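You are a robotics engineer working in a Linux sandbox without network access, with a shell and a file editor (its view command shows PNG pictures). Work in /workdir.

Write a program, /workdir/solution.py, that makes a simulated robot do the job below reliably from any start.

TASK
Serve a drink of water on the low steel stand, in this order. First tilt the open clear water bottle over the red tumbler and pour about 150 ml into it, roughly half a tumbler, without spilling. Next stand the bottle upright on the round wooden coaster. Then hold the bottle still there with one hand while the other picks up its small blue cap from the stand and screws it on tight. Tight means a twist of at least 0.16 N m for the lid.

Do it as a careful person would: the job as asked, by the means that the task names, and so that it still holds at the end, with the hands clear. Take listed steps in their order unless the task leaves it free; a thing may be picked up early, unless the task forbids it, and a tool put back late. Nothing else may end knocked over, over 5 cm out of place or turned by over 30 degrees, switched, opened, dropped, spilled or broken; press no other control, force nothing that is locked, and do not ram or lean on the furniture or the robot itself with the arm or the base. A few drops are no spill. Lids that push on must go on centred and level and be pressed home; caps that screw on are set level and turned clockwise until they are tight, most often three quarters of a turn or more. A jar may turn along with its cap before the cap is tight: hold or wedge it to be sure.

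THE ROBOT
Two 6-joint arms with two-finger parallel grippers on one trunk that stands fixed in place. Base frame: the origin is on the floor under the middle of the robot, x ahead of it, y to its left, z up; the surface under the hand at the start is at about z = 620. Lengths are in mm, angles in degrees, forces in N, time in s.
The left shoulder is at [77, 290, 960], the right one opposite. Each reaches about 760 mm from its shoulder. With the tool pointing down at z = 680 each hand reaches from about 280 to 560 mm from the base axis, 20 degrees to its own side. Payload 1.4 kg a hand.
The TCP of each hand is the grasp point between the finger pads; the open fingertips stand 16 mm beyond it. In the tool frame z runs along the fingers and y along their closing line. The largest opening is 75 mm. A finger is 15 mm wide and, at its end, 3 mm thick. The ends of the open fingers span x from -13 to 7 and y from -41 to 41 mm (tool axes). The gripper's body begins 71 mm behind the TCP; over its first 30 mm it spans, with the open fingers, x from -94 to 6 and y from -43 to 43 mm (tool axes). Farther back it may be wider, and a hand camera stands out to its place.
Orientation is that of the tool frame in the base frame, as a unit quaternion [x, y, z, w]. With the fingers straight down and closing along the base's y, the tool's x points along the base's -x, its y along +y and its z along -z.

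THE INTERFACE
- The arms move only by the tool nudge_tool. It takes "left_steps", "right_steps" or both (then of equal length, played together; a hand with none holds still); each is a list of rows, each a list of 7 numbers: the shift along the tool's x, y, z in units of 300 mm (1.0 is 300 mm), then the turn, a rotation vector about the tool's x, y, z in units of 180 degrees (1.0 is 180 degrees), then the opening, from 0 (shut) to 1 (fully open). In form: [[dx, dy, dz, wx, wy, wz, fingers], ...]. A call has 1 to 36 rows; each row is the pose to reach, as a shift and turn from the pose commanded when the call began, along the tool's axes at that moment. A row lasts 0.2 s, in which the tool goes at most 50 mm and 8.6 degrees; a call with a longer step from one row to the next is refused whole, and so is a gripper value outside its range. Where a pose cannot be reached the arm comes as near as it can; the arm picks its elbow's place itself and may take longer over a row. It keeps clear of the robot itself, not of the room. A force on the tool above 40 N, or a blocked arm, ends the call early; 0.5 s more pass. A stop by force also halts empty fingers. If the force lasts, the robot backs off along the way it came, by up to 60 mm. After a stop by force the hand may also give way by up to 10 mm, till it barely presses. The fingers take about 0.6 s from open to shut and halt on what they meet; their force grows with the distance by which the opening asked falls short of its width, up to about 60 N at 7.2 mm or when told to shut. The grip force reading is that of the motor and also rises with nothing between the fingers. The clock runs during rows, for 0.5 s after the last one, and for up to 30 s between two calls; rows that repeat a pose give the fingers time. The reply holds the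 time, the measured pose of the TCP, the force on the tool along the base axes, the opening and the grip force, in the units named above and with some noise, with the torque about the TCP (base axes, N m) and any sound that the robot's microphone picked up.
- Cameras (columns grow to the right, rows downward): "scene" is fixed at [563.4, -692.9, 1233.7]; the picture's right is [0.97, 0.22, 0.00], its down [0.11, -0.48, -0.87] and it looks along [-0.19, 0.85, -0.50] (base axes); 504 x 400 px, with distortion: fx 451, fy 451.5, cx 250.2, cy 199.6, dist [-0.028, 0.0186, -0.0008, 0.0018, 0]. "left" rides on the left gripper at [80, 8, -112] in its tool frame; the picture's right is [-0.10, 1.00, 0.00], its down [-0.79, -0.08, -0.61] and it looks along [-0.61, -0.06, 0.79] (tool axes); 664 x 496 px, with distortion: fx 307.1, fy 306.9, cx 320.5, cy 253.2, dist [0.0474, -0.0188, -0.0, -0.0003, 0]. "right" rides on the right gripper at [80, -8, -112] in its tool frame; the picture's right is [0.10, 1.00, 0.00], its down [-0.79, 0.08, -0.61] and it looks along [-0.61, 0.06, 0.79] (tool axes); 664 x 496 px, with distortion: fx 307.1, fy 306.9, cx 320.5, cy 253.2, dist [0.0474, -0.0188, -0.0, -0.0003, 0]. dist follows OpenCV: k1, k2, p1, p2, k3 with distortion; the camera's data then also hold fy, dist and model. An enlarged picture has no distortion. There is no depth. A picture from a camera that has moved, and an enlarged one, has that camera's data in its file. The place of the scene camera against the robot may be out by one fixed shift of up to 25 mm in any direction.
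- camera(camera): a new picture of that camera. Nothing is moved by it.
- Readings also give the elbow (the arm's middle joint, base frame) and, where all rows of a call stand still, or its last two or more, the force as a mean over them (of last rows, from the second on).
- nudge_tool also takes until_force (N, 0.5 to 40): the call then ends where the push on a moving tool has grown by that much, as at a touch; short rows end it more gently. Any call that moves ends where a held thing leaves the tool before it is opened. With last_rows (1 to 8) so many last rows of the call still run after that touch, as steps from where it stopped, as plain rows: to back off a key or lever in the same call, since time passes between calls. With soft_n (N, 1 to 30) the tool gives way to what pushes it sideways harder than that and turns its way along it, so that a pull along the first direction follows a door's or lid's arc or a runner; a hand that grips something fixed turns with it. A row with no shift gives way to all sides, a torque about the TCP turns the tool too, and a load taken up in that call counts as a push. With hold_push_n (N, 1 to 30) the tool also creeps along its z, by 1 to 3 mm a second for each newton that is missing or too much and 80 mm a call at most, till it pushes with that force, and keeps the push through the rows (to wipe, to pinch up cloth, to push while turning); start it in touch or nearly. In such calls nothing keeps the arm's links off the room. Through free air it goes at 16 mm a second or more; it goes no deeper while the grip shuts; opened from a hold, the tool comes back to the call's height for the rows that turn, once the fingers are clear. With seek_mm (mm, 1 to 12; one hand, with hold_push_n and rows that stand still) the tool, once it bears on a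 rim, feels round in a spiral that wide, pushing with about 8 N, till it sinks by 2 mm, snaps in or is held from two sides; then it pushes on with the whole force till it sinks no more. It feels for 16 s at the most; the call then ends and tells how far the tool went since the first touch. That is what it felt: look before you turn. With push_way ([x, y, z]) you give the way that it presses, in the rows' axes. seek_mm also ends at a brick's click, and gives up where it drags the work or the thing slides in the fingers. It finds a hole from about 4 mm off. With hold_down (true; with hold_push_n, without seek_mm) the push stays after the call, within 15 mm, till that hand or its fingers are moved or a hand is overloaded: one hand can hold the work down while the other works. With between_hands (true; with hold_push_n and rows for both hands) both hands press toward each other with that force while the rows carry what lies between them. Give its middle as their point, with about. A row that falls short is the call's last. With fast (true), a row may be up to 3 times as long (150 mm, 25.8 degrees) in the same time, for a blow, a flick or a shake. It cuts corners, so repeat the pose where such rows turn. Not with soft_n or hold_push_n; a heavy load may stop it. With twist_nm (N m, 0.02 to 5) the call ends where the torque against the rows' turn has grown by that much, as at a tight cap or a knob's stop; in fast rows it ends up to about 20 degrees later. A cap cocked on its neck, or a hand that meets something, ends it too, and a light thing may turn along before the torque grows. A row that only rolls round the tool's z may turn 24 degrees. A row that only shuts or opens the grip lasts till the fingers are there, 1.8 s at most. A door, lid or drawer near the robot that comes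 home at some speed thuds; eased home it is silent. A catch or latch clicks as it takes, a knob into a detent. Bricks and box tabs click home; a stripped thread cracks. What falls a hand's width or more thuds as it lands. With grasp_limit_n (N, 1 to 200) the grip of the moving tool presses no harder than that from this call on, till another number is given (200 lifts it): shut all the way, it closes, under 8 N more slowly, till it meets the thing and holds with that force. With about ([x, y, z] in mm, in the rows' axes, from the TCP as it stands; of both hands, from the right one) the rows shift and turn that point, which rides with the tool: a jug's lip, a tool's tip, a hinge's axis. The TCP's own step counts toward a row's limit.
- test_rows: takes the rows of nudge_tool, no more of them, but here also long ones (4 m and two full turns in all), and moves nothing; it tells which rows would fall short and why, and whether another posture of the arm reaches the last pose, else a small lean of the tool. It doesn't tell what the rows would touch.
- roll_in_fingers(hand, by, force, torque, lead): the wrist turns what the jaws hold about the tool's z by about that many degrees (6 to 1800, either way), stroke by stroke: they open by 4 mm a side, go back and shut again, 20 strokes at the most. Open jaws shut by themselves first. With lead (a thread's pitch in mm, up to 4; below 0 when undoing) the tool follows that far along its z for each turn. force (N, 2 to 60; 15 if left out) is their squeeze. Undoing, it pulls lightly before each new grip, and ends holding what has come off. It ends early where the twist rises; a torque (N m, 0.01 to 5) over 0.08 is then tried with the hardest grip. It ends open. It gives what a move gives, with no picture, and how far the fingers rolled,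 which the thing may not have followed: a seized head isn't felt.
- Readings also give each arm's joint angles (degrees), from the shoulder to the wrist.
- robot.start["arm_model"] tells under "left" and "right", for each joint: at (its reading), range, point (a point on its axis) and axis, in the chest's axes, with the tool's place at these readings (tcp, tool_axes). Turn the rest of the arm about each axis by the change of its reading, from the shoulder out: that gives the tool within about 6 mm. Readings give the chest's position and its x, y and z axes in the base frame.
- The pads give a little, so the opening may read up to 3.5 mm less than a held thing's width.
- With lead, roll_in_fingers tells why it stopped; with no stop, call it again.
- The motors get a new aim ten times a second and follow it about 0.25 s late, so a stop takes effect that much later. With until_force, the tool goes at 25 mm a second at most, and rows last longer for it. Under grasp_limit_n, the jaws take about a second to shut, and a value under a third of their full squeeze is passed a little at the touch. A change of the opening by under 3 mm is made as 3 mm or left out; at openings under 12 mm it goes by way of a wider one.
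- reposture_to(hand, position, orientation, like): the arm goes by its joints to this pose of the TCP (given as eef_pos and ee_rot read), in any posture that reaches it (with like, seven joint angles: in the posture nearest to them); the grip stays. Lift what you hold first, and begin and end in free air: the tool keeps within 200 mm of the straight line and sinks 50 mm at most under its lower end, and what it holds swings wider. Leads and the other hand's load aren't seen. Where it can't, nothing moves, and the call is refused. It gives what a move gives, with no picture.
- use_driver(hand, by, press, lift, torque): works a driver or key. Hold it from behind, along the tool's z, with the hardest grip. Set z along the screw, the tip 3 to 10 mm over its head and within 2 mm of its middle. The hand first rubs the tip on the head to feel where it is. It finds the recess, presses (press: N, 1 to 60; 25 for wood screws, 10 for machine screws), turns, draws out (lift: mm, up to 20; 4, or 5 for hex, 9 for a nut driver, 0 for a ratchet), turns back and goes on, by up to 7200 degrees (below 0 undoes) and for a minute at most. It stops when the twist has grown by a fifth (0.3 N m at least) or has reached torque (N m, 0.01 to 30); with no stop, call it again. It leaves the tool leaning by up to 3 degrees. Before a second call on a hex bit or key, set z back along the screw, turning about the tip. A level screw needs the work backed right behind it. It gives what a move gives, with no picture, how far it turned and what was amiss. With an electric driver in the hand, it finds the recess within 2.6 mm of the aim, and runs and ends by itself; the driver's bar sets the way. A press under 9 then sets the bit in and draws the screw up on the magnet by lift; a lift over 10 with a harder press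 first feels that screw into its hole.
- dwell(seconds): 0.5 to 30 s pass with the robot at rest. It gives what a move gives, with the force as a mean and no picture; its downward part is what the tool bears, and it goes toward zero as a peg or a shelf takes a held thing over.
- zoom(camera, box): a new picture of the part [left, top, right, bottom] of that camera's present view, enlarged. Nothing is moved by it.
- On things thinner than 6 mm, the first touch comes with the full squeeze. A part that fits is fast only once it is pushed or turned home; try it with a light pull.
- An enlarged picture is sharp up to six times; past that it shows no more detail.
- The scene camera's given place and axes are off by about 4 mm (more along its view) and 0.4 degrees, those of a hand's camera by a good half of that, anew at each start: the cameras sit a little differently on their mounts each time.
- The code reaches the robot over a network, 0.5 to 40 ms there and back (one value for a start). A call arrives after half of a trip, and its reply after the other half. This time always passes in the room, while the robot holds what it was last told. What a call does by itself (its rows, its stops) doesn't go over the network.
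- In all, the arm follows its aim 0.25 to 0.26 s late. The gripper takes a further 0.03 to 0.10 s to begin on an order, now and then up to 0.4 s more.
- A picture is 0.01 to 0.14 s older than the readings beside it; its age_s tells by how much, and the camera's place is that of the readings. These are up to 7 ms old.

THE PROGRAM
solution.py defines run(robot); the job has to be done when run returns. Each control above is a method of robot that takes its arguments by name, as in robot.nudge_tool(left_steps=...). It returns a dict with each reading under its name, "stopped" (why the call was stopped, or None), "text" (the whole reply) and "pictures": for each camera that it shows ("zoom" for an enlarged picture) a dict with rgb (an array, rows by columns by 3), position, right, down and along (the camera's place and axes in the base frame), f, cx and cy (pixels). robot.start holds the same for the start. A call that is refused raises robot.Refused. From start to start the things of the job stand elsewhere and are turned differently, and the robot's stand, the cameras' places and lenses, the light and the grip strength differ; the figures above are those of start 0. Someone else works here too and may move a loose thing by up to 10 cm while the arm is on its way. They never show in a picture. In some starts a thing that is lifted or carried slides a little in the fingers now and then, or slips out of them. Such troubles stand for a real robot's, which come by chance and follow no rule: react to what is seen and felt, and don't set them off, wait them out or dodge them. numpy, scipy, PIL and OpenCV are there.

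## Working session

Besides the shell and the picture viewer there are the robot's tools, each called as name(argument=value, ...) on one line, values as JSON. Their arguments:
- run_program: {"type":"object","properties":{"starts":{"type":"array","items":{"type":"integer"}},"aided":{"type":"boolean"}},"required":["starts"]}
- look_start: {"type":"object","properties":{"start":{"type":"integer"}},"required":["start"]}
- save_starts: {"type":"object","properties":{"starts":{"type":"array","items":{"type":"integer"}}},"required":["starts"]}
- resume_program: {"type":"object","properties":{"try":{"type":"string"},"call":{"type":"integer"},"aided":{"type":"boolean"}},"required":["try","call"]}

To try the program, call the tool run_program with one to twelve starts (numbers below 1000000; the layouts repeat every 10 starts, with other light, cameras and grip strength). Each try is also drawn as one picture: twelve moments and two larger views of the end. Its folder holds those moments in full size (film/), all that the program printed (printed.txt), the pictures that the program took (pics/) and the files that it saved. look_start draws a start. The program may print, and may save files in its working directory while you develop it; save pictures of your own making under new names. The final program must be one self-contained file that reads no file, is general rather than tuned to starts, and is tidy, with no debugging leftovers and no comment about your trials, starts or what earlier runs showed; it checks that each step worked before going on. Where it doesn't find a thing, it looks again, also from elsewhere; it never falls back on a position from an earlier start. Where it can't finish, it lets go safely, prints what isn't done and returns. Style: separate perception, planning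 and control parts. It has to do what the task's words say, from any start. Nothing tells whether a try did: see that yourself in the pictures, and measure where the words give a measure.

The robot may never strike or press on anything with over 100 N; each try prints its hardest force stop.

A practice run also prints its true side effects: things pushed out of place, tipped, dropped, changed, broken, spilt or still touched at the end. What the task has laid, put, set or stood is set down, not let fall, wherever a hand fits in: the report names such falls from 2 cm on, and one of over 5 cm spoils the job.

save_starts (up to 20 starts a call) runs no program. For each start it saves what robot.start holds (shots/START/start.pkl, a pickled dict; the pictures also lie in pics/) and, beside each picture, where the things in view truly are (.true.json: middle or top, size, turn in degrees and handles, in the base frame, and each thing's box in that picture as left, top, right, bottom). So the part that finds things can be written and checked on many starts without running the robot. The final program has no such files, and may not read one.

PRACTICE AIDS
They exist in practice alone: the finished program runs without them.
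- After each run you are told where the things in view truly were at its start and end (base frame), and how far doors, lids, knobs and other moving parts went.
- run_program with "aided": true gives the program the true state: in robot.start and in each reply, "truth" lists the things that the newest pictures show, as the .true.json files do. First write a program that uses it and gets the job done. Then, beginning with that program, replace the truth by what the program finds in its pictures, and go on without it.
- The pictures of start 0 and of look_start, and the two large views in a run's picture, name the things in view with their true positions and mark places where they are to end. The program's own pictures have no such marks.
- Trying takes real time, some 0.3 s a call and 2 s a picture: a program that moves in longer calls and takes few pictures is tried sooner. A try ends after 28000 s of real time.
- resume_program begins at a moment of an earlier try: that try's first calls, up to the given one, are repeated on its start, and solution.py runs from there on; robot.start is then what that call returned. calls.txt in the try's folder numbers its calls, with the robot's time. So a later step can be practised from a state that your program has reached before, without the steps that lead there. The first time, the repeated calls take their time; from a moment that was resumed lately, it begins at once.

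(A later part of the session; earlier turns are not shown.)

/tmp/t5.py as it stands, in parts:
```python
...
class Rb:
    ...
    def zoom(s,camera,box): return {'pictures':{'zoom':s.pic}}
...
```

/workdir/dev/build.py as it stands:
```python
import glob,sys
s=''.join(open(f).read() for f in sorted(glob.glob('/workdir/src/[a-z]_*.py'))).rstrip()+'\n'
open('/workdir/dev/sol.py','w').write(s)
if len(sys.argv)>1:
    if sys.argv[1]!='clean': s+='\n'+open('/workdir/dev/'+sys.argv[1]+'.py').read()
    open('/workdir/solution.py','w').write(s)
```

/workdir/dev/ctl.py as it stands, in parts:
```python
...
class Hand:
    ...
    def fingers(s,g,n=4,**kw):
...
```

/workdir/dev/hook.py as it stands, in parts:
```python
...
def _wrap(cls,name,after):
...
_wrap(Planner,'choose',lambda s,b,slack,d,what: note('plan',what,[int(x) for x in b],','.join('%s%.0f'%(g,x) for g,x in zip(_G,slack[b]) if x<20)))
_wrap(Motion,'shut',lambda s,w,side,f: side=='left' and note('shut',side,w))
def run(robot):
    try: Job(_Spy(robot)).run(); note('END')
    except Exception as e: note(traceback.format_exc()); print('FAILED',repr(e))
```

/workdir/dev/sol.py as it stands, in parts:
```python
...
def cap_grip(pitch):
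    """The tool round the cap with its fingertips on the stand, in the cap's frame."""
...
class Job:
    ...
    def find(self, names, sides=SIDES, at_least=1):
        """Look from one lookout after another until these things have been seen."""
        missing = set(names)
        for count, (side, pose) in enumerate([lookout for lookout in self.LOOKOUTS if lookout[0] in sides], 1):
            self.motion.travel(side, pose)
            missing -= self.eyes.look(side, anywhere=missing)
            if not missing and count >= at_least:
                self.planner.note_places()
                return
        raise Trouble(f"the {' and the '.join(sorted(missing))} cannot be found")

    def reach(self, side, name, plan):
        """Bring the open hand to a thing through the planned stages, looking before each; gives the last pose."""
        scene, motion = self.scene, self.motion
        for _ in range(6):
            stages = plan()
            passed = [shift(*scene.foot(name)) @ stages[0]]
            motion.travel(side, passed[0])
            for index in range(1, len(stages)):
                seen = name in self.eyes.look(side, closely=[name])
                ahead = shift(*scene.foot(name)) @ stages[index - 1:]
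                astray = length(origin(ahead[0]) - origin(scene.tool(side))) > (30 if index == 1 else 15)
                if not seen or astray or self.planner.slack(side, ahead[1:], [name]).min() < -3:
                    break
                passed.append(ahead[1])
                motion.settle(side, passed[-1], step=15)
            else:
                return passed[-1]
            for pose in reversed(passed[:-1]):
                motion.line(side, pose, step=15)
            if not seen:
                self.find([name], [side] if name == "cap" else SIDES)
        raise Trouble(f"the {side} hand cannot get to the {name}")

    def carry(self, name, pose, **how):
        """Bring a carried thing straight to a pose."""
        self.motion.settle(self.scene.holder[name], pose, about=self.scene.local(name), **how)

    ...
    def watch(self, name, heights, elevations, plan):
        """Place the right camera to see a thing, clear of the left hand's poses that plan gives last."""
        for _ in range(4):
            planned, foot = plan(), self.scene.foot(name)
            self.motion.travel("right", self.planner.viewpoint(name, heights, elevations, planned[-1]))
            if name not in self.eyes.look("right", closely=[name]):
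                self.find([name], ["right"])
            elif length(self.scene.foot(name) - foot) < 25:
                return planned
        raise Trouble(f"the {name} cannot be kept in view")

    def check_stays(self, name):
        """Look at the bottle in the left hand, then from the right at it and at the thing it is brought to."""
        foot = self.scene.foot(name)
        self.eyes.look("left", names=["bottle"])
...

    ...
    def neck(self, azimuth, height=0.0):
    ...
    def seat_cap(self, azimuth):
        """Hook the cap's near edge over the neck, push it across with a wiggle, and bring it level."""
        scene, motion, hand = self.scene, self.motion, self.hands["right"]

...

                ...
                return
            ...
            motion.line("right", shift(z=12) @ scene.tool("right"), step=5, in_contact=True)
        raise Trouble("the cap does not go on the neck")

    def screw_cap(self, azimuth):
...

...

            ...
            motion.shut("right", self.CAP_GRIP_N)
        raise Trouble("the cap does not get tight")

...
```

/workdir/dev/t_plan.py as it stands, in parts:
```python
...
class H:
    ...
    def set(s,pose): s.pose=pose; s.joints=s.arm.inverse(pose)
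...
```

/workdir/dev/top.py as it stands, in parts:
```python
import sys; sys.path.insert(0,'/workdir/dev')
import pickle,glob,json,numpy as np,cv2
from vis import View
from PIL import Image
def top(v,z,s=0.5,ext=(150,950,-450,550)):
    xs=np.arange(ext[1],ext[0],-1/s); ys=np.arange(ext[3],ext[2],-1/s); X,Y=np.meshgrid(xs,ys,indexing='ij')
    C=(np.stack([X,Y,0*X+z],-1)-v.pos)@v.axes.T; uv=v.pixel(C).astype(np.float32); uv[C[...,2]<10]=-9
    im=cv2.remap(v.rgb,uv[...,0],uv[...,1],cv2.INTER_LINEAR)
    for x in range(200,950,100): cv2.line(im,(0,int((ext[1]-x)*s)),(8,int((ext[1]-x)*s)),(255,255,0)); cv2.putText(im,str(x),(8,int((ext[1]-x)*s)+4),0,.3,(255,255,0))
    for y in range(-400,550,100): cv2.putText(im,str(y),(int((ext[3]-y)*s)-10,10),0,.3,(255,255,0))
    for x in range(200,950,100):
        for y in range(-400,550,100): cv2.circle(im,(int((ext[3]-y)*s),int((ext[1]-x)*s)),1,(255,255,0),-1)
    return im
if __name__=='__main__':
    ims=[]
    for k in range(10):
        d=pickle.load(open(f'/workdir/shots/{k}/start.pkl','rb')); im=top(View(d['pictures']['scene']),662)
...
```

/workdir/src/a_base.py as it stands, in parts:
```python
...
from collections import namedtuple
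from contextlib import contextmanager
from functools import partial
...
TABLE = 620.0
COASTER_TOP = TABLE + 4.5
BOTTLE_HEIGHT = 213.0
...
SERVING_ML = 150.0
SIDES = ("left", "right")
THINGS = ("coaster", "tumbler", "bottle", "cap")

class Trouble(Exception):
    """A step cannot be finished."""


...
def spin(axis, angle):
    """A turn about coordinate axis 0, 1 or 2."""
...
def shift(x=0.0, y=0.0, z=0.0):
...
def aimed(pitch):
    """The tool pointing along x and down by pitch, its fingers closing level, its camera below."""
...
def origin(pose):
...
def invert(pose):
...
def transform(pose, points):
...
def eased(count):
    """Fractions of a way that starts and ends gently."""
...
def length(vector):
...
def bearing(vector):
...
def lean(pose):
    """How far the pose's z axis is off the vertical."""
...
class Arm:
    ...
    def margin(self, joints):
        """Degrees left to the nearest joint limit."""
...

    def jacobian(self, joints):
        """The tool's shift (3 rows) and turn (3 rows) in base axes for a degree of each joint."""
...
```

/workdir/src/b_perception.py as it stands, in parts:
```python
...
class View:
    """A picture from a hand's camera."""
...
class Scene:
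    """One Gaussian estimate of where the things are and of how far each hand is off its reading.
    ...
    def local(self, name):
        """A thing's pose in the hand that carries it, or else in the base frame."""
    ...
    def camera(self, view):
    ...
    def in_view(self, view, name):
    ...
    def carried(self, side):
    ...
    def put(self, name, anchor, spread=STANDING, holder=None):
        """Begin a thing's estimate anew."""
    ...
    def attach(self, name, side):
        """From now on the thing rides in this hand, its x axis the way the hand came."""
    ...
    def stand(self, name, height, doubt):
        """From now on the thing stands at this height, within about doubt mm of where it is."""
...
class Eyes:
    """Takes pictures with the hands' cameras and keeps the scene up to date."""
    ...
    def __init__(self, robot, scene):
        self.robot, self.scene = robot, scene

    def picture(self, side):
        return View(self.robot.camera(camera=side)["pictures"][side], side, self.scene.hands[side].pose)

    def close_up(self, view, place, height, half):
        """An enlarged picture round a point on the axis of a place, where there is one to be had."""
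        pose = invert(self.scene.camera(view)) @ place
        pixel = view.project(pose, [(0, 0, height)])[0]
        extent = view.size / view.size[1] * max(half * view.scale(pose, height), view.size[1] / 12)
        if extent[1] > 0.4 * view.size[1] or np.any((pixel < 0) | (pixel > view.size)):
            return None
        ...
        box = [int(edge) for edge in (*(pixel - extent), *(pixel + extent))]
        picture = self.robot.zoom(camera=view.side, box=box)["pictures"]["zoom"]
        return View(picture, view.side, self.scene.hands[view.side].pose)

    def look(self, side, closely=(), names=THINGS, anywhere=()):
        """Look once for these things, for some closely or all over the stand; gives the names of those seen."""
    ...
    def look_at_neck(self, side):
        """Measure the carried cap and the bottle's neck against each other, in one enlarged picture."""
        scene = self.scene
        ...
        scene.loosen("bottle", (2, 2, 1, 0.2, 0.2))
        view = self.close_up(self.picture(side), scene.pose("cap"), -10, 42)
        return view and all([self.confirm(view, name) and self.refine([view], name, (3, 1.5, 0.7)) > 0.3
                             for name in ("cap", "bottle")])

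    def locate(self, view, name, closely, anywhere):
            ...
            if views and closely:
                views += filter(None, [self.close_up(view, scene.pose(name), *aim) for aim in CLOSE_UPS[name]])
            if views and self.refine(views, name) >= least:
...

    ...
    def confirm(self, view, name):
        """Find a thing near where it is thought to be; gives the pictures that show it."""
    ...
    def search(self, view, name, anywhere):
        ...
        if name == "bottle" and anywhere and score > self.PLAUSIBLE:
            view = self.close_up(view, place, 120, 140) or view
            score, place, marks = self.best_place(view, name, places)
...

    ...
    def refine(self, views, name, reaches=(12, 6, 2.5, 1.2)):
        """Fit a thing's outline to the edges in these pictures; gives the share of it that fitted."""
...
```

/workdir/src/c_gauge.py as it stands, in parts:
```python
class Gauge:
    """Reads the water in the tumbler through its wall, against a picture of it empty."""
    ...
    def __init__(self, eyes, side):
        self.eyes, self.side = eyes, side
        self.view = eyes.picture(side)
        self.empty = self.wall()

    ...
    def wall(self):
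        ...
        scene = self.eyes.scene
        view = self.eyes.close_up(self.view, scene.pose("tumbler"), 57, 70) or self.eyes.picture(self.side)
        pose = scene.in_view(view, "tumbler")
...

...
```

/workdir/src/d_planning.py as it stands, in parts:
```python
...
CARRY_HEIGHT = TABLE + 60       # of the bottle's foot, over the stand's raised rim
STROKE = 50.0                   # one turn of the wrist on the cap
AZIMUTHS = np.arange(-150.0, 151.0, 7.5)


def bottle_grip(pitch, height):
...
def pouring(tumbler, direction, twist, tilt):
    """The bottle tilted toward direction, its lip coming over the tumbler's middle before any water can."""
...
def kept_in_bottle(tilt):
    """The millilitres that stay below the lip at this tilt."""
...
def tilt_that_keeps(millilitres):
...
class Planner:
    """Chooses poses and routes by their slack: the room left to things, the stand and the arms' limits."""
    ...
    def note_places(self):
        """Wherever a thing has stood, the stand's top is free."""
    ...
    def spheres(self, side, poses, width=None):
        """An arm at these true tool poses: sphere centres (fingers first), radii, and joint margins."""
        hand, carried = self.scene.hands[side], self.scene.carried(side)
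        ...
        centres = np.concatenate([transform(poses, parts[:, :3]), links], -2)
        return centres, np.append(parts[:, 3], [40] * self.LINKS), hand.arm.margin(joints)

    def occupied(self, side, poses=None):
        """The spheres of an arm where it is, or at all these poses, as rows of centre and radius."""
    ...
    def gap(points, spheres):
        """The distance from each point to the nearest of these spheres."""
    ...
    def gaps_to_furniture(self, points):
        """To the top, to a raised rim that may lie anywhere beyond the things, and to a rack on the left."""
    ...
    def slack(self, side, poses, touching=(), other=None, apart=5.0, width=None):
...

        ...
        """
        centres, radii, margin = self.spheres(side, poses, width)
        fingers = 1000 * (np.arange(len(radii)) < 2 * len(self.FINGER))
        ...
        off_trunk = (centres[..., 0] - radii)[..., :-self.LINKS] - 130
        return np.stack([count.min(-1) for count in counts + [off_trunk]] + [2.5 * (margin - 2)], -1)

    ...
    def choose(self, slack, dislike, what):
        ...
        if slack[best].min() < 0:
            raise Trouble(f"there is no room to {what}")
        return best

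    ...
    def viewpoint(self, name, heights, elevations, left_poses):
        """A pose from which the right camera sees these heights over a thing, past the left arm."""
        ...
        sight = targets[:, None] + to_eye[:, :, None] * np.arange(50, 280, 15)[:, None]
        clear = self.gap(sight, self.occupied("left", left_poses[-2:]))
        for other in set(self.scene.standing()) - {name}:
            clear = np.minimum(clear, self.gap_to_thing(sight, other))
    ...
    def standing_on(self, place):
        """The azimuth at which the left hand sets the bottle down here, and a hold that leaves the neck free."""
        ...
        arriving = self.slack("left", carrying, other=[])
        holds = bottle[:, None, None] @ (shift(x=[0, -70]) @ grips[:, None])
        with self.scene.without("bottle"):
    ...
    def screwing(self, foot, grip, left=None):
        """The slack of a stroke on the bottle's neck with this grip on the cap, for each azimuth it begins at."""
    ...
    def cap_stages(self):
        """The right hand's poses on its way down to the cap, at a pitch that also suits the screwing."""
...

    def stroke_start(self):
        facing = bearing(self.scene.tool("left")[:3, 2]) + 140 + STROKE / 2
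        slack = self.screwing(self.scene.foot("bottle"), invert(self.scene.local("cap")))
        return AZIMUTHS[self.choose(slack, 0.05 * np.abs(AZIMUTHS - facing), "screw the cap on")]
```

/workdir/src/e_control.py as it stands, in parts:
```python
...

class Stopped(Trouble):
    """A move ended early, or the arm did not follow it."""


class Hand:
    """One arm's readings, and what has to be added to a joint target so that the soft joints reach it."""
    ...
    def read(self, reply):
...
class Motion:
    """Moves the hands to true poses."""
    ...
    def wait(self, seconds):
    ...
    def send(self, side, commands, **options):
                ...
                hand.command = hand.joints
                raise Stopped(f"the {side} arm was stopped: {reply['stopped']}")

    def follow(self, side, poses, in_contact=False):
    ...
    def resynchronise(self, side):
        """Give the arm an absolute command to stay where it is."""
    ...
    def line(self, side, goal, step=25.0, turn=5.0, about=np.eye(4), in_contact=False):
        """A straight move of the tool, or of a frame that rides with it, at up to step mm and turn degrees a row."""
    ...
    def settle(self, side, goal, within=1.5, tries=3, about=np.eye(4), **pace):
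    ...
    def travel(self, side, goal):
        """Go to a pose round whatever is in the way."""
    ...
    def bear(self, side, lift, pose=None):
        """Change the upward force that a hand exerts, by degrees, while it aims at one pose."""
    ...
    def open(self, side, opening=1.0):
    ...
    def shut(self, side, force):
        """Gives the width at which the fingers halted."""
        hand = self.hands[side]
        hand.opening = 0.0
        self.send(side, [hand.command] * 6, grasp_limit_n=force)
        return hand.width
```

View /tmp/m1.png

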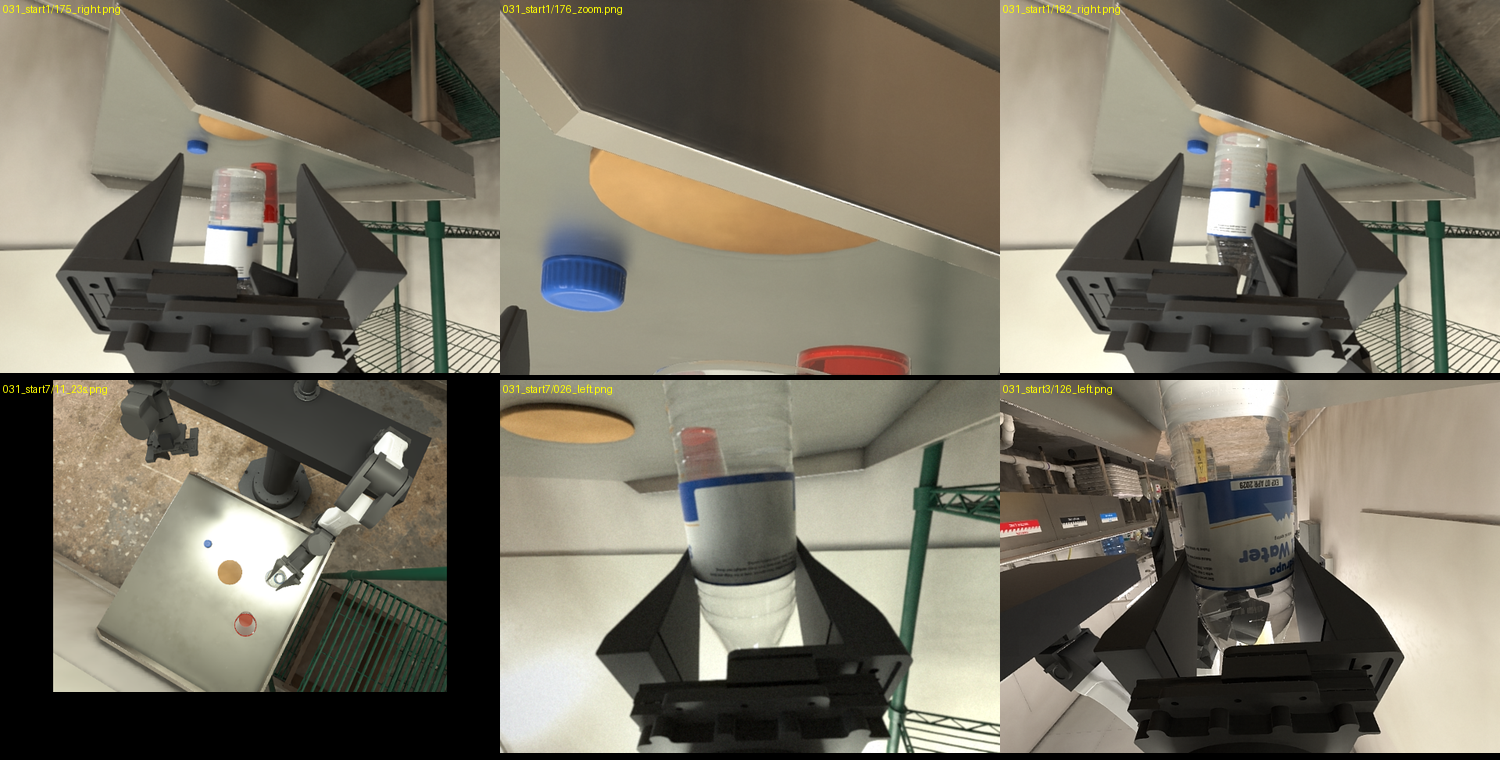

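```bash
cd /workdir && cp -r src src_v1 && python3 - <<'E'
import re
def sub(f,a,b,n=1):
    s=open(f).read(); assert s.count(a)>=1,(f,a); open(f,'w').write(s.replace(a,b) if n==0 else s.replace(a,b,n))
A,B,C,D,Ec='src/a_base.py','src/b_perception.py','src/c_gauge.py','src/d_planning.py','src/e_control.py'
# ---- base
sub(A,'''class Trouble(Exception):
    """A step cannot be finished."""
''','''class Trouble(Exception):
    """A step did not go as it should."""
''')
sub(A,'''    def jacobian(self, joints):''','''    def spare_reach(self, joints):
        """Millimetres left until the arm is stretched out."""
        fore = np.hypot(self.FORE, self.FORE_UP)
        bend = np.radians(joints[..., 2]) - np.arctan2(self.FORE_UP, self.FORE)
        return self.UPPER + fore - np.hypot(self.UPPER + fore * np.cos(bend), fore * np.sin(bend))

    def jacobian(self, joints):''')
# ---- perception
sub(B,'''        self.robot, self.scene = robot, scene

    def picture(self, side):
        return View(self.robot.camera(camera=side)["pictures"][side], side, self.scene.hands[side].pose)

    def close_up(self, view, place, height, half):
        """An enlarged picture round a point on the axis of a place, where there is one to be had."""
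        pose =''','''        self.robot, self.scene = robot, scene
        self.wide = {}

    def picture(self, side):
        self.wide[side] = View(self.robot.camera(camera=side)["pictures"][side], side, self.scene.hands[side].pose)
        return self.wide[side]

    def close_up(self, side, place, height, half):
        """An enlarged picture round a point on the axis of a place, where there is one to be had."""
        view = self.wide[side]
        pose =''')
sub(B,'''        picture = self.robot.zoom(camera=view.side, box=box)["pictures"]["zoom"]
        return View(picture, view.side, self.scene.hands[view.side].pose)''','''        return View(self.robot.zoom(camera=side, box=box)["pictures"]["zoom"], side, self.scene.hands[side].pose)''')
sub(B,'self.close_up(view, scene.pose(name), *aim)','self.close_up(view.side, scene.pose(name), *aim)')
sub(B,'self.close_up(view, place, 120, 140)','self.close_up(view.side, place, 120, 140)')
sub(B,'''        """Measure the carried cap and the bottle's neck against each other, in one enlarged picture."""''','''        """Measure the cap and the bottle's neck against each other in one enlarged picture; gives whether it could."""''')
sub(B,'''        view = self.close_up(self.picture(side), scene.pose("cap"), -10, 42)
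        return view and all([self.confirm(view, name) and self.refine([view], name, (3, 1.5, 0.7)) > 0.3
                             for name in ("cap", "bottle")])''','''        view = self.close_up(side, scene.pose("cap"), -10, 42)
        return bool(view) and self.fit_neck(view)

    def fit_neck(self, view):
        return all([self.confirm(view, name) and self.refine([view], name, (3, 1.5, 0.7)) > 0.3
                    for name in ("cap", "bottle")])''')
sub(C,'''        self.view = eyes.picture(side)
''','')
sub(C,'self.eyes.close_up(self.view,','self.eyes.close_up(self.side,')
# ---- planning
sub(D,'''radii, and joint margins."""''','''radii, and the room in its joints."""''')
sub(D,'''        return centres, np.append(parts[:, 3], [40] * self.LINKS), hand.arm.margin(joints)''','''        room = np.minimum(2.5 * (hand.arm.margin(joints) - 2), 1.5 * (hand.arm.spare_reach(joints) - 2))
        return centres, np.append(parts[:, 3], [40] * self.LINKS), room''')
sub(D,'centres, radii, margin = self.spheres(side, poses, width)','centres, radii, in_joints = self.spheres(side, poses, width)')
sub(D,'+ [2.5 * (margin - 2)], -1)','+ [in_joints], -1)')
sub(D,'''        clear = self.gap(sight, self.occupied("left", left_poses[-2:]))
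''','''        clear = np.minimum(self.gap(sight, self.occupied("left", left_poses[-2:])), self.gaps_to_furniture(sight)[1])
''')
sub(D,'''(shift(x=[0, -70]) @ grips[:, None])''','''(np.array([np.eye(4), BACK_OFF]) @ grips[:, None])''')
sub(D,'''AZIMUTHS = np.arange(-150.0, 151.0, 7.5)
''','''AZIMUTHS = np.arange(-150.0, 151.0, 7.5)
BACK_OFF = shift(x=-65, z=30)   # takes open fingers clear of a thing (x is the way the hand came)
''')
sub(D,'''    def stroke_start(self):
        facing = bearing(self.scene.tool("left")[:3, 2]) + 140 + STROKE / 2
        slack = self.screwing(self.scene.foot("bottle"), invert(self.scene.local("cap")))''','''    def stroke_start(self, grip):
        """The azimuth at which the right hand begins each stroke on the cap."""
        facing = bearing(self.scene.tool("left")[:3, 2]) + 140 + STROKE / 2
        slack = self.screwing(self.scene.foot("bottle"), grip)''')
# ---- control
sub(Ec,'''class Stopped(Trouble):
    """A move ended early, or the arm did not follow it."""


''','')
sub(Ec,'raise Stopped','raise Trouble',0)
E
cat > src/f_job.py <<'E'
# ======================================================================================
# The job
# ======================================================================================

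class Worker:
    """What every step needs: finding things, and taking, carrying and leaving them."""

    LOOKOUTS = [
        ("right", shift(380, -200, 960) @ spin(2, 35) @ aimed(65)),
        ("left", shift(380, 230, 960) @ spin(2, -25) @ aimed(62)),
        ("right", shift(340, -120, 900) @ spin(2, 60) @ aimed(55)),
        ("left", shift(400, 230, 930) @ spin(2, 10) @ aimed(55)),
        ("right", shift(430, -220, 930) @ spin(2, 0) @ aimed(72)),
        ("left", shift(330, 200, 990) @ spin(2, -10) @ aimed(85)),
        ("right", shift(520, -180, 920) @ spin(2, 70) @ aimed(60)),
    ]
    # The squeeze that each thing is held with, and the least and the most that the opening then reads.
    GRIPS = {"bottle": (55, 52, 68), "cap": (28, 27, 35)}

    def __init__(self, robot):
        self.hands = {side: Hand(side, robot.start) for side in SIDES}
        self.scene = Scene(self.hands)
        self.eyes = Eyes(robot, self.scene)
        self.planner = Planner(self.scene)
        self.motion = Motion(robot, self.scene, self.planner)

    def find(self, names, at_least=1):
        """Look with the empty hands from one lookout after another, until these things have been seen."""
        missing, looks = set(names), 0
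        for side, pose in self.LOOKOUTS:
            if self.hands[side].opening == 0:
                continue
            with suppress(Trouble):
                self.motion.travel(side, pose)
            missing -= self.eyes.look(side, anywhere=missing)
            looks += 1
            if not missing and looks >= at_least:
                self.planner.note_places()
                return
        raise Trouble(f"the {' and the '.join(sorted(missing))} cannot be found")

    def reach(self, side, name, plan):
        """Bring the open hand to a thing through the planned stages, looking before each; gives the last pose."""
        scene, motion = self.scene, self.motion
        for _ in range(6):
            stages = plan()
            passed = [shift(*scene.foot(name)) @ stages[0]]
            motion.travel(side, passed[0])
            for index in range(1, len(stages)):
                seen = name in self.eyes.look(side, closely=[name])
                ahead = shift(*scene.foot(name)) @ stages[index - 1:]
                astray = length(origin(ahead[0]) - origin(scene.tool(side))) > (30 if index == 1 else 15)
                if not seen or astray or self.planner.slack(side, ahead[1:], [name]).min() < -3:
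                    break
                passed.append(ahead[1])
                motion.settle(side, passed[-1], step=15)
            else:
                return passed[-1]
            for pose in reversed(passed[:-1]):
                motion.line(side, pose, step=15)
            if not seen:
                self.find([name])
        raise Trouble(f"the {side} hand cannot get to the {name}")

    def holds(self, side, name):
        _, least, most = self.GRIPS[name]
        return self.hands[side].opening == 0 and least < self.hands[side].width < most

    def grasp(self, side, name):
        self.motion.shut(side, self.GRIPS[name][0])
        if not self.holds(side, name):
            raise Trouble(f"the fingers missed the {name}")

    def tool_for(self, name, pose):
        return pose @ invert(self.scene.local(name))

    def carry(self, name, pose, **how):
        """Bring a carried thing straight to a pose."""
        self.motion.settle(self.scene.holder[name], pose, about=self.scene.local(name), **how)

    def back_off(self, side):
        """Open a hand and take it back and up, clear of what was between its fingers."""
        self.motion.bear(side, 0)
        self.motion.open(side)
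        tool = self.scene.tool(side)
        heading = spin(2, bearing(tool[:3, 2]))
        self.motion.line(side, heading @ BACK_OFF @ invert(heading) @ tool, step=12)

    def watch(self, name, heights, elevations, plan):
        """Place the right camera to see a thing, clear of the left hand's poses that plan gives last."""
        for _ in range(4):
            planned, foot = plan(), self.scene.foot(name)
            self.motion.travel("right", self.planner.viewpoint(name, heights, elevations, planned[-1]))
            if name not in self.eyes.look("right", closely=[name]):
                self.find([name])
            elif length(self.scene.foot(name) - foot) < 25:
                return planned
        raise Trouble(f"the {name} cannot be kept in view")

    def check_stays(self, name, may_be_hidden=False):
        """Look at the bottle in the left hand, then from the right at it and at the thing it is brought to."""
        foot = self.scene.foot(name)
        self.eyes.look("left", names=["bottle"])
        seen = self.eyes.look("right", closely=[name, "bottle"], names=[name, "bottle"])
        if not (name in seen or may_be_hidden) or length(self.scene.foot(name) - foot) > 20:
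            raise Trouble(f"the {name} is not where it was")


class Job(Worker):
    """The steps in their order. Each can be begun again from wherever it broke off."""

    TRIES = 5
    FULL_WEIGHT_N = 5.0
    MOUTH = BOTTLE_HEIGHT - 2.7     # where the cap's edge rests on the neck before it slips over
    SEATED, SCREWED_DOWN = -4.0, -6.0       # the cap's edge below that
    TIGHT_NM = 0.36                 # more twist than the free cap takes

    def __init__(self, robot):
        super().__init__(robot)
        self.refused = robot.Refused
        self.gauge, self.poured, self.steepest = None, 0.0, 56.0
        self.cap_grip = None
        self.came_from = {}

    # ---- the bottle ----

    def take_bottle(self):
        """Have the bottle in the left hand, at carrying height."""
        scene, motion, hand = self.scene, self.motion, self.hands["left"]
        if not scene.carried("left"):
            motion.open("left")
            self.reach("left", "bottle", self.planner.bottle_stages)
            self.grasp("left", "bottle")
            scene.attach("bottle", "left")
            self.came_from["bottle"] = scene.pose("bottle")
            self.eyes.look("left", names=["bottle"])
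            hand.lift_at = transform(scene.local("bottle"), [(0, 0, 88)])[0]
            motion.bear("left", self.FULL_WEIGHT_N - self.poured / 100, shift(z=1) @ scene.tool("left"))
        above = shift(*scene.foot("bottle")[:2]) @ spin(2, bearing(scene.tool("left")[:3, 2]))
        for height in (TABLE + 20, CARRY_HEIGHT):
            if scene.foot("bottle")[2] < height - 10:
                self.carry("bottle", shift(z=height) @ above, tries=1, step=10)
                self.eyes.look("left", names=["bottle"])

    def pour(self):
        scene, motion = self.scene, self.motion

        def tilt_to(end, degrees_a_row):
            nonlocal tilt
            tilts = tilt + (end - tilt) * eased(max(2, int(1.5 * abs(end - tilt) / degrees_a_row)))
            motion.follow("left", self.tool_for("bottle", pouring(tumbler, direction, twist, tilts)))
            tilt = end

        def check_aim():
            nonlocal tumbler
            self.check_stays("tumbler")
            tumbler = scene.foot("tumbler")

        self.take_bottle()
        direction, twist, _ = self.watch("tumbler", (60, 30, 170), (18, 13, 24), self.planner.pour)
        tumbler, tilt = scene.foot("tumbler"), 0.0
        motion.travel("left", self.tool_for("bottle", pouring(tumbler, direction, twist, tilt)))
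        check_aim()
        try:
            for stage in (48, 56):
                tilt_to(stage, 3)
                check_aim()
            if not self.poured:
                self.gauge = Gauge(self.eyes, "right")
            while self.poured < SERVING_ML - 8:
                if self.steepest > 96:
                    raise Trouble("the bottle gives no more water")
                portion = np.clip(0.8 * (SERVING_ML - self.poured), 8, 35)
                self.steepest = tilt_that_keeps(kept_in_bottle(self.steepest) - portion)
                tilt_to(self.steepest, 0.5)
                motion.wait(5)
                wet, measured = self.gauge.read()
                self.poured = measured or self.poured + wet * (portion if self.poured else portion / 2)
                note("pour", tilt, wet, measured, self.poured)
                if self.poured >= SERVING_ML - 8:
                    tilt_to(tilt - 12, 3)
                    motion.wait(3)
                    self.poured = self.gauge.read()[1] or self.poured
                self.hands["left"].lift = self.FULL_WEIGHT_N - self.poured / 100
                check_aim()
        except Trouble:
            if self.holds("left", "bottle") and tilt > 45:
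                tilt_to(45, 3)
            raise
        tilt_to(0, 3)
        print(f"The tumbler holds about {self.poured:.0f} ml.")

    def stand_bottle(self):
        scene, motion = self.scene, self.motion

        def place(height=0.0):
            return shift(*scene.foot("coaster")[:2], COASTER_TOP + height) @ spin(2, azimuth)

        def plan():
            nonlocal azimuth
            azimuth, hold = self.planner.standing_on(origin(place()))
            return hold, self.tool_for("bottle", place(np.array([CARRY_HEIGHT - COASTER_TOP, 20, 5])))

        azimuth = 0.0
        self.take_bottle()
        hold, _ = self.watch("coaster", (10, 80), (28, 20, 38), plan)
        motion.travel("left", self.tool_for("bottle", place(CARRY_HEIGHT - COASTER_TOP)))
        self.check_stays("coaster")
        self.carry("bottle", place(15), step=10)
        self.check_stays("coaster", may_be_hidden=True)
        self.carry("bottle", place(7), step=4, tries=2)
        self.set_down("bottle", place())
        seen = self.eyes.look("right", closely=["bottle"], names=["coaster", "bottle"])
        note("stood", scene.foot("bottle") - scene.foot("coaster"))
        if "bottle" not in seen or length((scene.foot("bottle") - scene.foot("coaster"))[:2]) > 13:
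            self.back_off("left")
            raise Trouble("the bottle does not stand on the coaster's middle")
        self.eyes.look("left", names=["bottle"])
        motion.settle("left", shift(*scene.foot("bottle")) @ spin(2, azimuth) @ hold, step=6, turn=2)
        self.grasp("left", "bottle")
        self.hands["left"].lift_at = np.zeros(3)
        motion.bear("left", -8)

    def set_down(self, name, place):
        """Lower a thing the last bit, let what it stands on take its weight, and open the fingers."""
        side, tool = self.scene.holder[name], self.tool_for(name, place)
        self.motion.line(side, tool, step=4, in_contact=True)
        self.motion.bear(side, 0, tool)
        self.scene.stand(name, origin(place)[2], 4)
        self.motion.open(side)

    # ---- the cap ----

    def take_cap(self):
        scene, motion = self.scene, self.motion
        motion.open("right", 0.7)
        above = self.reach("right", "cap", lambda: self.planner.cap_stages()[:-1])
        for depth in (8, 13, 17):
            motion.line("right", shift(z=-depth) @ above, in_contact=True)
        self.grasp("right", "cap")
        scene.attach("cap", "right")
        self.came_from["cap"] = scene.pose("cap")
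        motion.line("right", shift(z=35) @ above, step=12)
        if not self.eyes.look("right", closely=["cap"], names=["cap"]):
            raise Trouble("the cap is not in the fingers")

    def mouth(self, azimuth=0.0):
        return shift(*self.scene.foot("bottle")) @ shift(z=self.MOUTH) @ spin(2, azimuth)

    def cap_is_down(self, depth):
        """Whether a picture shows the cap centred on the neck, and at least this far down."""
        seen = self.eyes.look_at_neck("right") or self.eyes.look_at_neck("right")
        offset = self.scene.foot("cap") - origin(self.mouth())
        note("neck", seen, offset, lean(self.scene.pose("cap")))
        return seen and offset[2] < depth and length(offset[:2]) < 4

    def seat_cap(self, azimuth):
        """Hook the cap's near edge over the neck, push it across with a wiggle, and bring it level."""
        scene, motion, hand = self.scene, self.motion, self.hands["right"]

        def cap_at(ahead, aside, up, tilt):
            return mouth @ shift(ahead, aside, up) @ spin(1, -np.asarray(tilt, float))

        def ramp(rows, start, end):
            return np.interp(range(rows), (start[0], end[0]), (start[1], end[1]))

        def wiggle(width, rows, fading):
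            return np.sin(np.arange(rows) * np.pi / 4) * ramp(rows, (rows - 1 - fading, width), (rows - 1, 0))

        motion.travel("right", self.tool_for("cap", shift(z=30) @ self.mouth(azimuth)))
        self.eyes.look("right", closely=["bottle"])
        for _ in range(6):
            self.eyes.look_at_neck("right")
            self.carry("cap", shift(z=10) @ self.mouth(azimuth), within=1.0, step=8)
            if not self.eyes.look_at_neck("right"):
                continue
            mouth, hand.lift_at = self.mouth(azimuth), origin(scene.local("cap"))
            self.carry("cap", cap_at(-3, 0, 5, 7), tries=2)
            motion.line("right", cap_at(-3, 0, -2, 7), step=3, about=scene.local("cap"), in_contact=True)
            hand.lift = -1.5
            across = cap_at(ramp(36, (0, -3), (16, 5)), wiggle(4, 36, 12), -2, 7)
            level = cap_at(ramp(24, (16, 5), (23, 2)), wiggle(2, 24, 8), -3, ramp(24, (0, 7), (14, 0)))
            for poses in (across, level):
                motion.follow("right", self.tool_for("cap", poses), in_contact=True)
            if self.cap_is_down(self.SEATED):
                return
            self.lift_cap_off()
        raise Trouble("the cap does not go on the neck")

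    def lift_cap_off(self):
        self.hands["right"].lift = 0
        self.motion.line("right", shift(z=14) @ self.scene.tool("right"), step=5, in_contact=True)

    def leave_cap(self):
        """Open the fingers round the cap, which stays on the neck."""
        self.motion.bear("right", 0)
        self.scene.put("cap", shift(*self.scene.foot("cap")), (2, 2, 2, 1, 1))
        self.motion.open("right", 0.56)

    def grip_cap_again(self, azimuth):
        """Swing the open fingers back round the cap, centre them by sight, and shut them."""
        scene, motion = self.scene, self.motion
        for _ in range(4):
            motion.settle("right", shift(*scene.foot("cap")) @ spin(2, azimuth), tries=2, about=invert(self.cap_grip))
            seen = self.eyes.look_at_neck("right")
            off = scene.foot("cap") - origin(scene.tool("right") @ invert(self.cap_grip))
            note("regrip", seen, off)
            if seen and length(off) < 2:
                break
        self.grasp("right", "cap")
        scene.attach("cap", "right")

    def turn_cap(self, azimuth, free_twists):
        """One clockwise stroke; gives whether the twist rose over that of the strokes before."""
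        hand, centre, twists = self.hands["right"], self.scene.foot("cap"), []
        hand.lift = -2
        for step, angle in enumerate(np.linspace(0, STROKE, 6)[1:]):
            pose = shift(*centre) @ spin(2, azimuth - angle)
            self.motion.line("right", pose, about=self.scene.local("cap"), in_contact=True)
            twists.append(hand.twist)
            if hand.twist - np.median([earlier[step] for earlier in free_twists] or [0.1]) > self.TIGHT_NM:
                note("tight", twists)
                return True
        note("stroke", twists, self.scene.foot("cap") - centre)
        free_twists.append(twists)
        return False

    def close_bottle(self):
        scene = self.scene
        if not scene.carried("right") and scene.foot("cap")[2] < CARRY_HEIGHT:
            self.take_cap()
        if scene.carried("right"):
            self.cap_grip = invert(scene.local("cap"))
        azimuth = self.planner.stroke_start(self.cap_grip)
        if scene.carried("right"):
            self.seat_cap(azimuth)
        free_twists = []
        for _ in range(14):
            if not scene.carried("right"):
                self.grip_cap_again(azimuth)
            tight = self.turn_cap(azimuth, free_twists)
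            if not self.cap_is_down(self.SCREWED_DOWN if tight else self.SEATED):
                self.lift_cap_off()
                raise Trouble("the cap is not straight on the neck")
            self.leave_cap()
            if tight:
                return
        raise Trouble("the cap does not get tight")

    # ---- the whole ----

    def clear_hands(self):
        for side, pose in self.LOOKOUTS[:2]:
            self.back_off(side)
            self.motion.travel(side, pose)

    def recover(self):
        """Find out what has left the hands, and take an empty hand away from it."""
        scene = self.scene
        for side, name in (("left", "bottle"), ("right", "cap")):
            hand = self.hands[side]
            if hand.opening > 0 or self.holds(side, name):
                continue
            hand.lift, hand.command = 0.0, hand.joints
            self.motion.resynchronise(side)
            if name == "cap" and length(scene.foot("cap") - origin(self.mouth())) < 20:
                self.leave_cap()
                if self.eyes.look_at_neck("right"):
                    continue
            on_coaster = length((scene.foot(name) - scene.foot("coaster"))[:2]) < 45
            scene.stand(name, COASTER_TOP if on_coaster else TABLE, 15)
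            self.back_off(side)

    def attempt(self, step):
        for tries_left in reversed(range(self.TRIES)):
            try:
                return step()
            except Trouble as trouble:
                note("TROUBLE", trouble)
                self.recover()
                if not tries_left:
                    raise
                print(f"Trying again: {trouble}.")

    def let_go(self):
        """Set what the hands carry back where it came from, and take them away."""
        scene = self.scene
        for side in reversed(SIDES):
            with suppress(Trouble, self.refused):
                name = scene.carried(side)
                if name:
                    place = self.came_from[name]
                    self.motion.travel(side, self.tool_for(name, shift(z=CARRY_HEIGHT - TABLE) @ place))
                    self.eyes.look(side, names=[name])
                    self.carry(name, shift(z=7) @ place, step=6)
                    self.set_down(name, place)
                self.back_off(side)

    def run(self):
        steps = [("finding the things", partial(self.find, THINGS, at_least=2)),
                 ("pouring the water", self.pour),
                 ("standing the bottle on the coaster", self.stand_bottle),
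                 ("screwing the cap on", self.close_bottle),
                 ("taking the hands away", self.clear_hands)]
        for index, (_, step) in enumerate(steps):
            try:
                self.attempt(step)
            except (Trouble, self.refused) as trouble:
                self.let_go()
                print(f"Stopped: {trouble}. Not done: {', '.join(name for name, _ in steps[index:])}.")
                return
        print("Done: the water is poured, and the bottle stands on the coaster with its cap tight.")


def note(*_):
    pass


def run(robot):
    Job(robot).run()
E
sed -i 's/^from contextlib import contextmanager/from contextlib import contextmanager, suppress/' src/a_base.py
python3 - <<'E'
s=open('/workdir/src/e_control.py').read()
s=s.replace('''        """Gives the width at which the fingers halted."""
''','').replace('''grasp_limit_n=force)
        return hand.width
''','''grasp_limit_n=force)
''')
open('/workdir/src/e_control.py','w').write(s)
h=open('/workdir/dev/hook.py').read()
h=h.replace("lambda s,w,side,f: side=='left' and note('shut',side,w))","lambda s,w,side,f: note('shut',side,s.hands[side].width))")
h=h.replace("def run(robot):","""import pickle
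def _dump(tag,**d):
    pickle.dump(d,open('%s_%03d.pkl'%(tag,_J['n']),'wb'))
def _lite(v): return dict(side=v.side,rgb=v.rgb,focal=v.focal,centre=v.centre,distortion=v.distortion,mount=v.mount)
_vi=View.__init__
def _vinit(s,p,side,t): _vi(s,p,side,t); s.rgb=p['rgb']; _J['view']=s
View.__init__=_vinit
_fn=Eyes.fit_neck
def _fit_neck(s,view):
    sc=s.scene
    d=dict(view=_lite(view),mean=sc.mean.copy(),cov=sc.cov.copy(),anchor=dict(sc.anchor),holder=dict(sc.holder),poses={k:h.pose for k,h in sc.hands.items()},truth=dict(_J['truth']))
    r=_fn(s,view); _dump('neck',ok=r,**d); return r
Eyes.fit_neck=_fit_neck
_wrap(Gauge,'wall',lambda s,r: _dump('wall',view=_lite(_J['view']),pose=s.eyes.scene.in_view(_J['view'],'tumbler'),tilt=lean(s.eyes.scene.pose('bottle')),t=_J['t']))
def run(robot):""")
open('/workdir/dev/hook.py','w').write(h)
E
python3 dev/build.py hook && cat dev/t_plan.py | head -50
```

```text
import sys,time; sys.path.insert(0,'/workdir/dev')
from sol import *
np.set_printoptions(precision=0,suppress=True,linewidth=200)
LAY=[[(407,92),(622,100),(440,-56),(500,-220)],[(665,140),(604,41),(453,-114),(564,-120)],[(607,301),(671,116),(502,140),(550,-85)],[(516,154),(701,43),(422,-67),(609,-120)],[(623,301),(610,56),(531,-70),(594,-170)],[(489,311),(747,146),(490,110),(600,-4)],[(681,161),(656,59),(557,-75),(690,-195)],[(554,206),(731,185),(606,47),(550,-82)],[(393,237),(430,133),(383,-23),(443,-170)],[(564,117),(650,216),(442,-10),(550,-105)]]
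G='top rim rack arm coa tum bot cap trunk jt'.split()
class H:
    def __init__(s,side,pose): s.arm=Arm(side); s.width=75; s.set(pose)
    def set(s,pose): s.pose=pose; s.joints=s.arm.inverse(pose)
def trial(lay,rng=None,verbose=True):
    hands={'left':H('left',shift(380,230,960)@spin(2,-25)@aimed(65)),'right':H('right',shift(380,-200,960)@spin(2,35)@aimed(65))}
    sc=Scene(hands); pl=Planner(sc); log=[]
    if rng:
        for h in SIDES: sc.mean[sc.slot[h]]=rng.normal(0,[4,4,4,2.3,2.3,2.3])
    for n,p in zip(('bottle','tumbler','coaster','cap'),lay): sc.put(n,shift(*p,TABLE))
    pl.note_places(); ch=pl.choose
    def choose(slack,dislike,what):
        b=ch(slack,dislike,what); log.append('| %s %s'%(what.split()[0][:5],','.join('%s%.0f'%(g,x) for g,x in zip(G,slack[b]) if x<22))); return b
    pl.choose=choose
    def put(side,T): hands[side].set(sc.reading(side,T))
    def go(side,T):
        st=[sc.tool(side)]+pl.route(side,T); m=min(pl.slack(side,blend(a,b,np.linspace(0,1,20))).min() for a,b in zip(st,st[1:]))
        log.append('<%d:%.0f>'%(len(st)-2,m)); put(side,T)
    az=lambda T:'%.0f'%bearing(T[:3,2])
    try:
        st=shift(*sc.foot('bottle'))@pl.bottle_stages(); log.append('@'+az(st[-1])); go('left',st[0]); put('left',st[-1]); hands['left'].width=60; sc.attach('bottle','left'); put('left',shift(z=60)@st[-1])
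        d,t,sw=pl.pour(); log.append('@%.0f/%.0f'%(d,t)); v=pl.viewpoint('tumbler',(60,30,170),(18,13,24),sw[:-1]); log.append('@'+az(v)); go('right',v); go('left',sw[0])
        C=np.r_[sc.foot('coaster')[:2],COASTER_TOP]; a,grip=pl.standing_on(C); log.append('@%.0f/%.0f'%(a,lean(grip)-90))
        P=shift(*C)@spin(2,a)@shift(z=np.array([55,20,5]))@invert(sc.local('bottle')); v=pl.viewpoint('coaster',(20,80),(28,20,38),P); log.append('@'+az(v)); go('right',v); go('left',P[0]); put('left',shift(z=-5)@P[-1])
        sc.stand('bottle',COASTER_TOP,3); put('left',shift(*C)@spin(2,a)@grip); hands['right'].width=52
        st=shift(*sc.foot('cap'))@pl.cap_stages(); log.append('@'+az(st[-1])+'/%.0f'%(lean(st[-1])-90)); go('right',st[0]); put('right',st[-1]); hands['right'].width=31; sc.attach('cap','right'); put('right',shift(z=45)@st[-1])
        a=pl.stroke_start(); log.append('@%.0f'%a); go('right',shift(*C)@spin(2,a)@shift(z=238)@invert(sc.local('cap')))
    except Trouble as e: log.append('FAIL '+str(e))
    return ' '.join(log)
if __name__=='__main__':
    for i,l in enumerate(LAY):
        t=time.time(); print(i,trial(l),'%.0fs'%(time.time()-t))
```

```bash
cd /workdir && python3 - <<'E'
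def sub(f,a,b):
    s=open(f).read(); assert s.count(a)>=1,(f,a); open(f,'w').write(s.replace(a,b))
F='src/f_job.py'
sub(F,"        self.cap_grip = None\n","")
sub(F,"def grip_cap_again(self, azimuth):","def grip_cap_again(self, grip):")
sub(F,'''            motion.settle("right", shift(*scene.foot("cap")) @ spin(2, azimuth), tries=2, about=invert(self.cap_grip))
''','''            motion.settle("right", shift(*scene.foot("cap")), tries=2, about=invert(grip))
''')
sub(F,'invert(self.cap_grip))','invert(grip))')
sub(F,'''        if scene.carried("right"):
            self.cap_grip = invert(scene.local("cap"))
        azimuth = self.planner.stroke_start(self.cap_grip)
''','''        grip = cap_grip(lean(scene.tool("right")) - 90)
        azimuth = self.planner.stroke_start(grip)
''')
sub(F,"self.grip_cap_again(azimuth)","self.grip_cap_again(spin(2, azimuth) @ grip)")
T='dev/t_plan.py'
sub(T,"pl.stroke_start()","pl.stroke_start(invert(sc.local('cap')))")
sub(T,"'coaster',(20,80)","'coaster',(10,80)")
E
python3 dev/build.py hook && python3 dev/t_plan.py | cut -c1-330
```

```text
0 | grasp rim15,bot21 @-68 <0:36> | pour tum12 @-70/50 | watch  @60 <0:98> <0:36> | set  @-90/12 | watch  @70 <0:57> <1:29> | pick  @37/50 <0:57> | screw  @112 <1:25> 2s
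1 | grasp bot21 @-38 <0:30> | pour tum12 @-70/50 | watch  @80 <0:65> <0:31> | set  @-98/12 | watch  @60 <0:57> <1:35> | pick arm16 @82/50 <1:30> | screw  @105 <2:22> 2s
2 | grasp bot21 @0 <0:47> | pour tum12 @-80/50 | watch  @50 <0:99> <0:34> | set  @-60/12 | watch  @30 <0:57> <0:33> | pick  @30/45 <0:57> | screw arm16 @75 <1:25> 1s
3 | grasp bot21 @-38 <0:30> | pour tum12 @-100/60 | watch  @50 <0:84> <0:34> | set  @-82/12 | watch  @80 <0:57> <2:33> | pick  @15/50 <0:40> | screw  @120 <1:25> 1s
4 | grasp bot21 @0 <0:47> | pour tum12 @-70/50 | watch  @80 <0:53> <0:34> | set  @-60/12 | watch  @30 <0:53> <1:36> | pick  @15/50 <1:40> | screw arm16 @98 <2:25> 2s
5 | grasp bot21 @68 <0:47> | pour tum12 @-90/70 | watch  @40 <0:99> <0:34> | set  @-75/12 | watch  @50 <0:57> <1:32> | pick  @30/50 <0:45> | screw arm16 @82 <1:25> 2s
6 | grasp tum21,bot21 @-30 <0:30> | pour tum12 @-80/50 | watch  @70 <0:48> <0:35> | set  @-52/12 | watch  @40 <0:48> <1:33> | pick  @7/45 <0:29> | screw arm16 @82 <1:25> 2s
7 | grasp bot21 @23 <0:47> | pour tum12 @60/-60 | watch  @40 <0:96> <0:36> | set  @-60/12 | watch  @30 <0:57> <0:39> | pick  @30/41 <0:76> | screw arm16 @52 <2:25> 1s
8 | grasp rim15,bot21 @30 <2:47> | pour tum12 @-40/60 | watch  @110 <0:59> <0:26> | set tum12,jt21 @-82/12 | watch  @80 <0:57> <1:7> | pick  @60/50 <0:57> | screw  @120 <1:25> 2s
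9 | grasp bot21 @-45 <0:40> | pour tum12 @60/-30 | watch  @80 <0:55> <0:38> | set  @-90/12 | watch  @70 <0:55> <0:38> | pick  @30/50 <0:46> | screw  @112 <1:25> 1s
```

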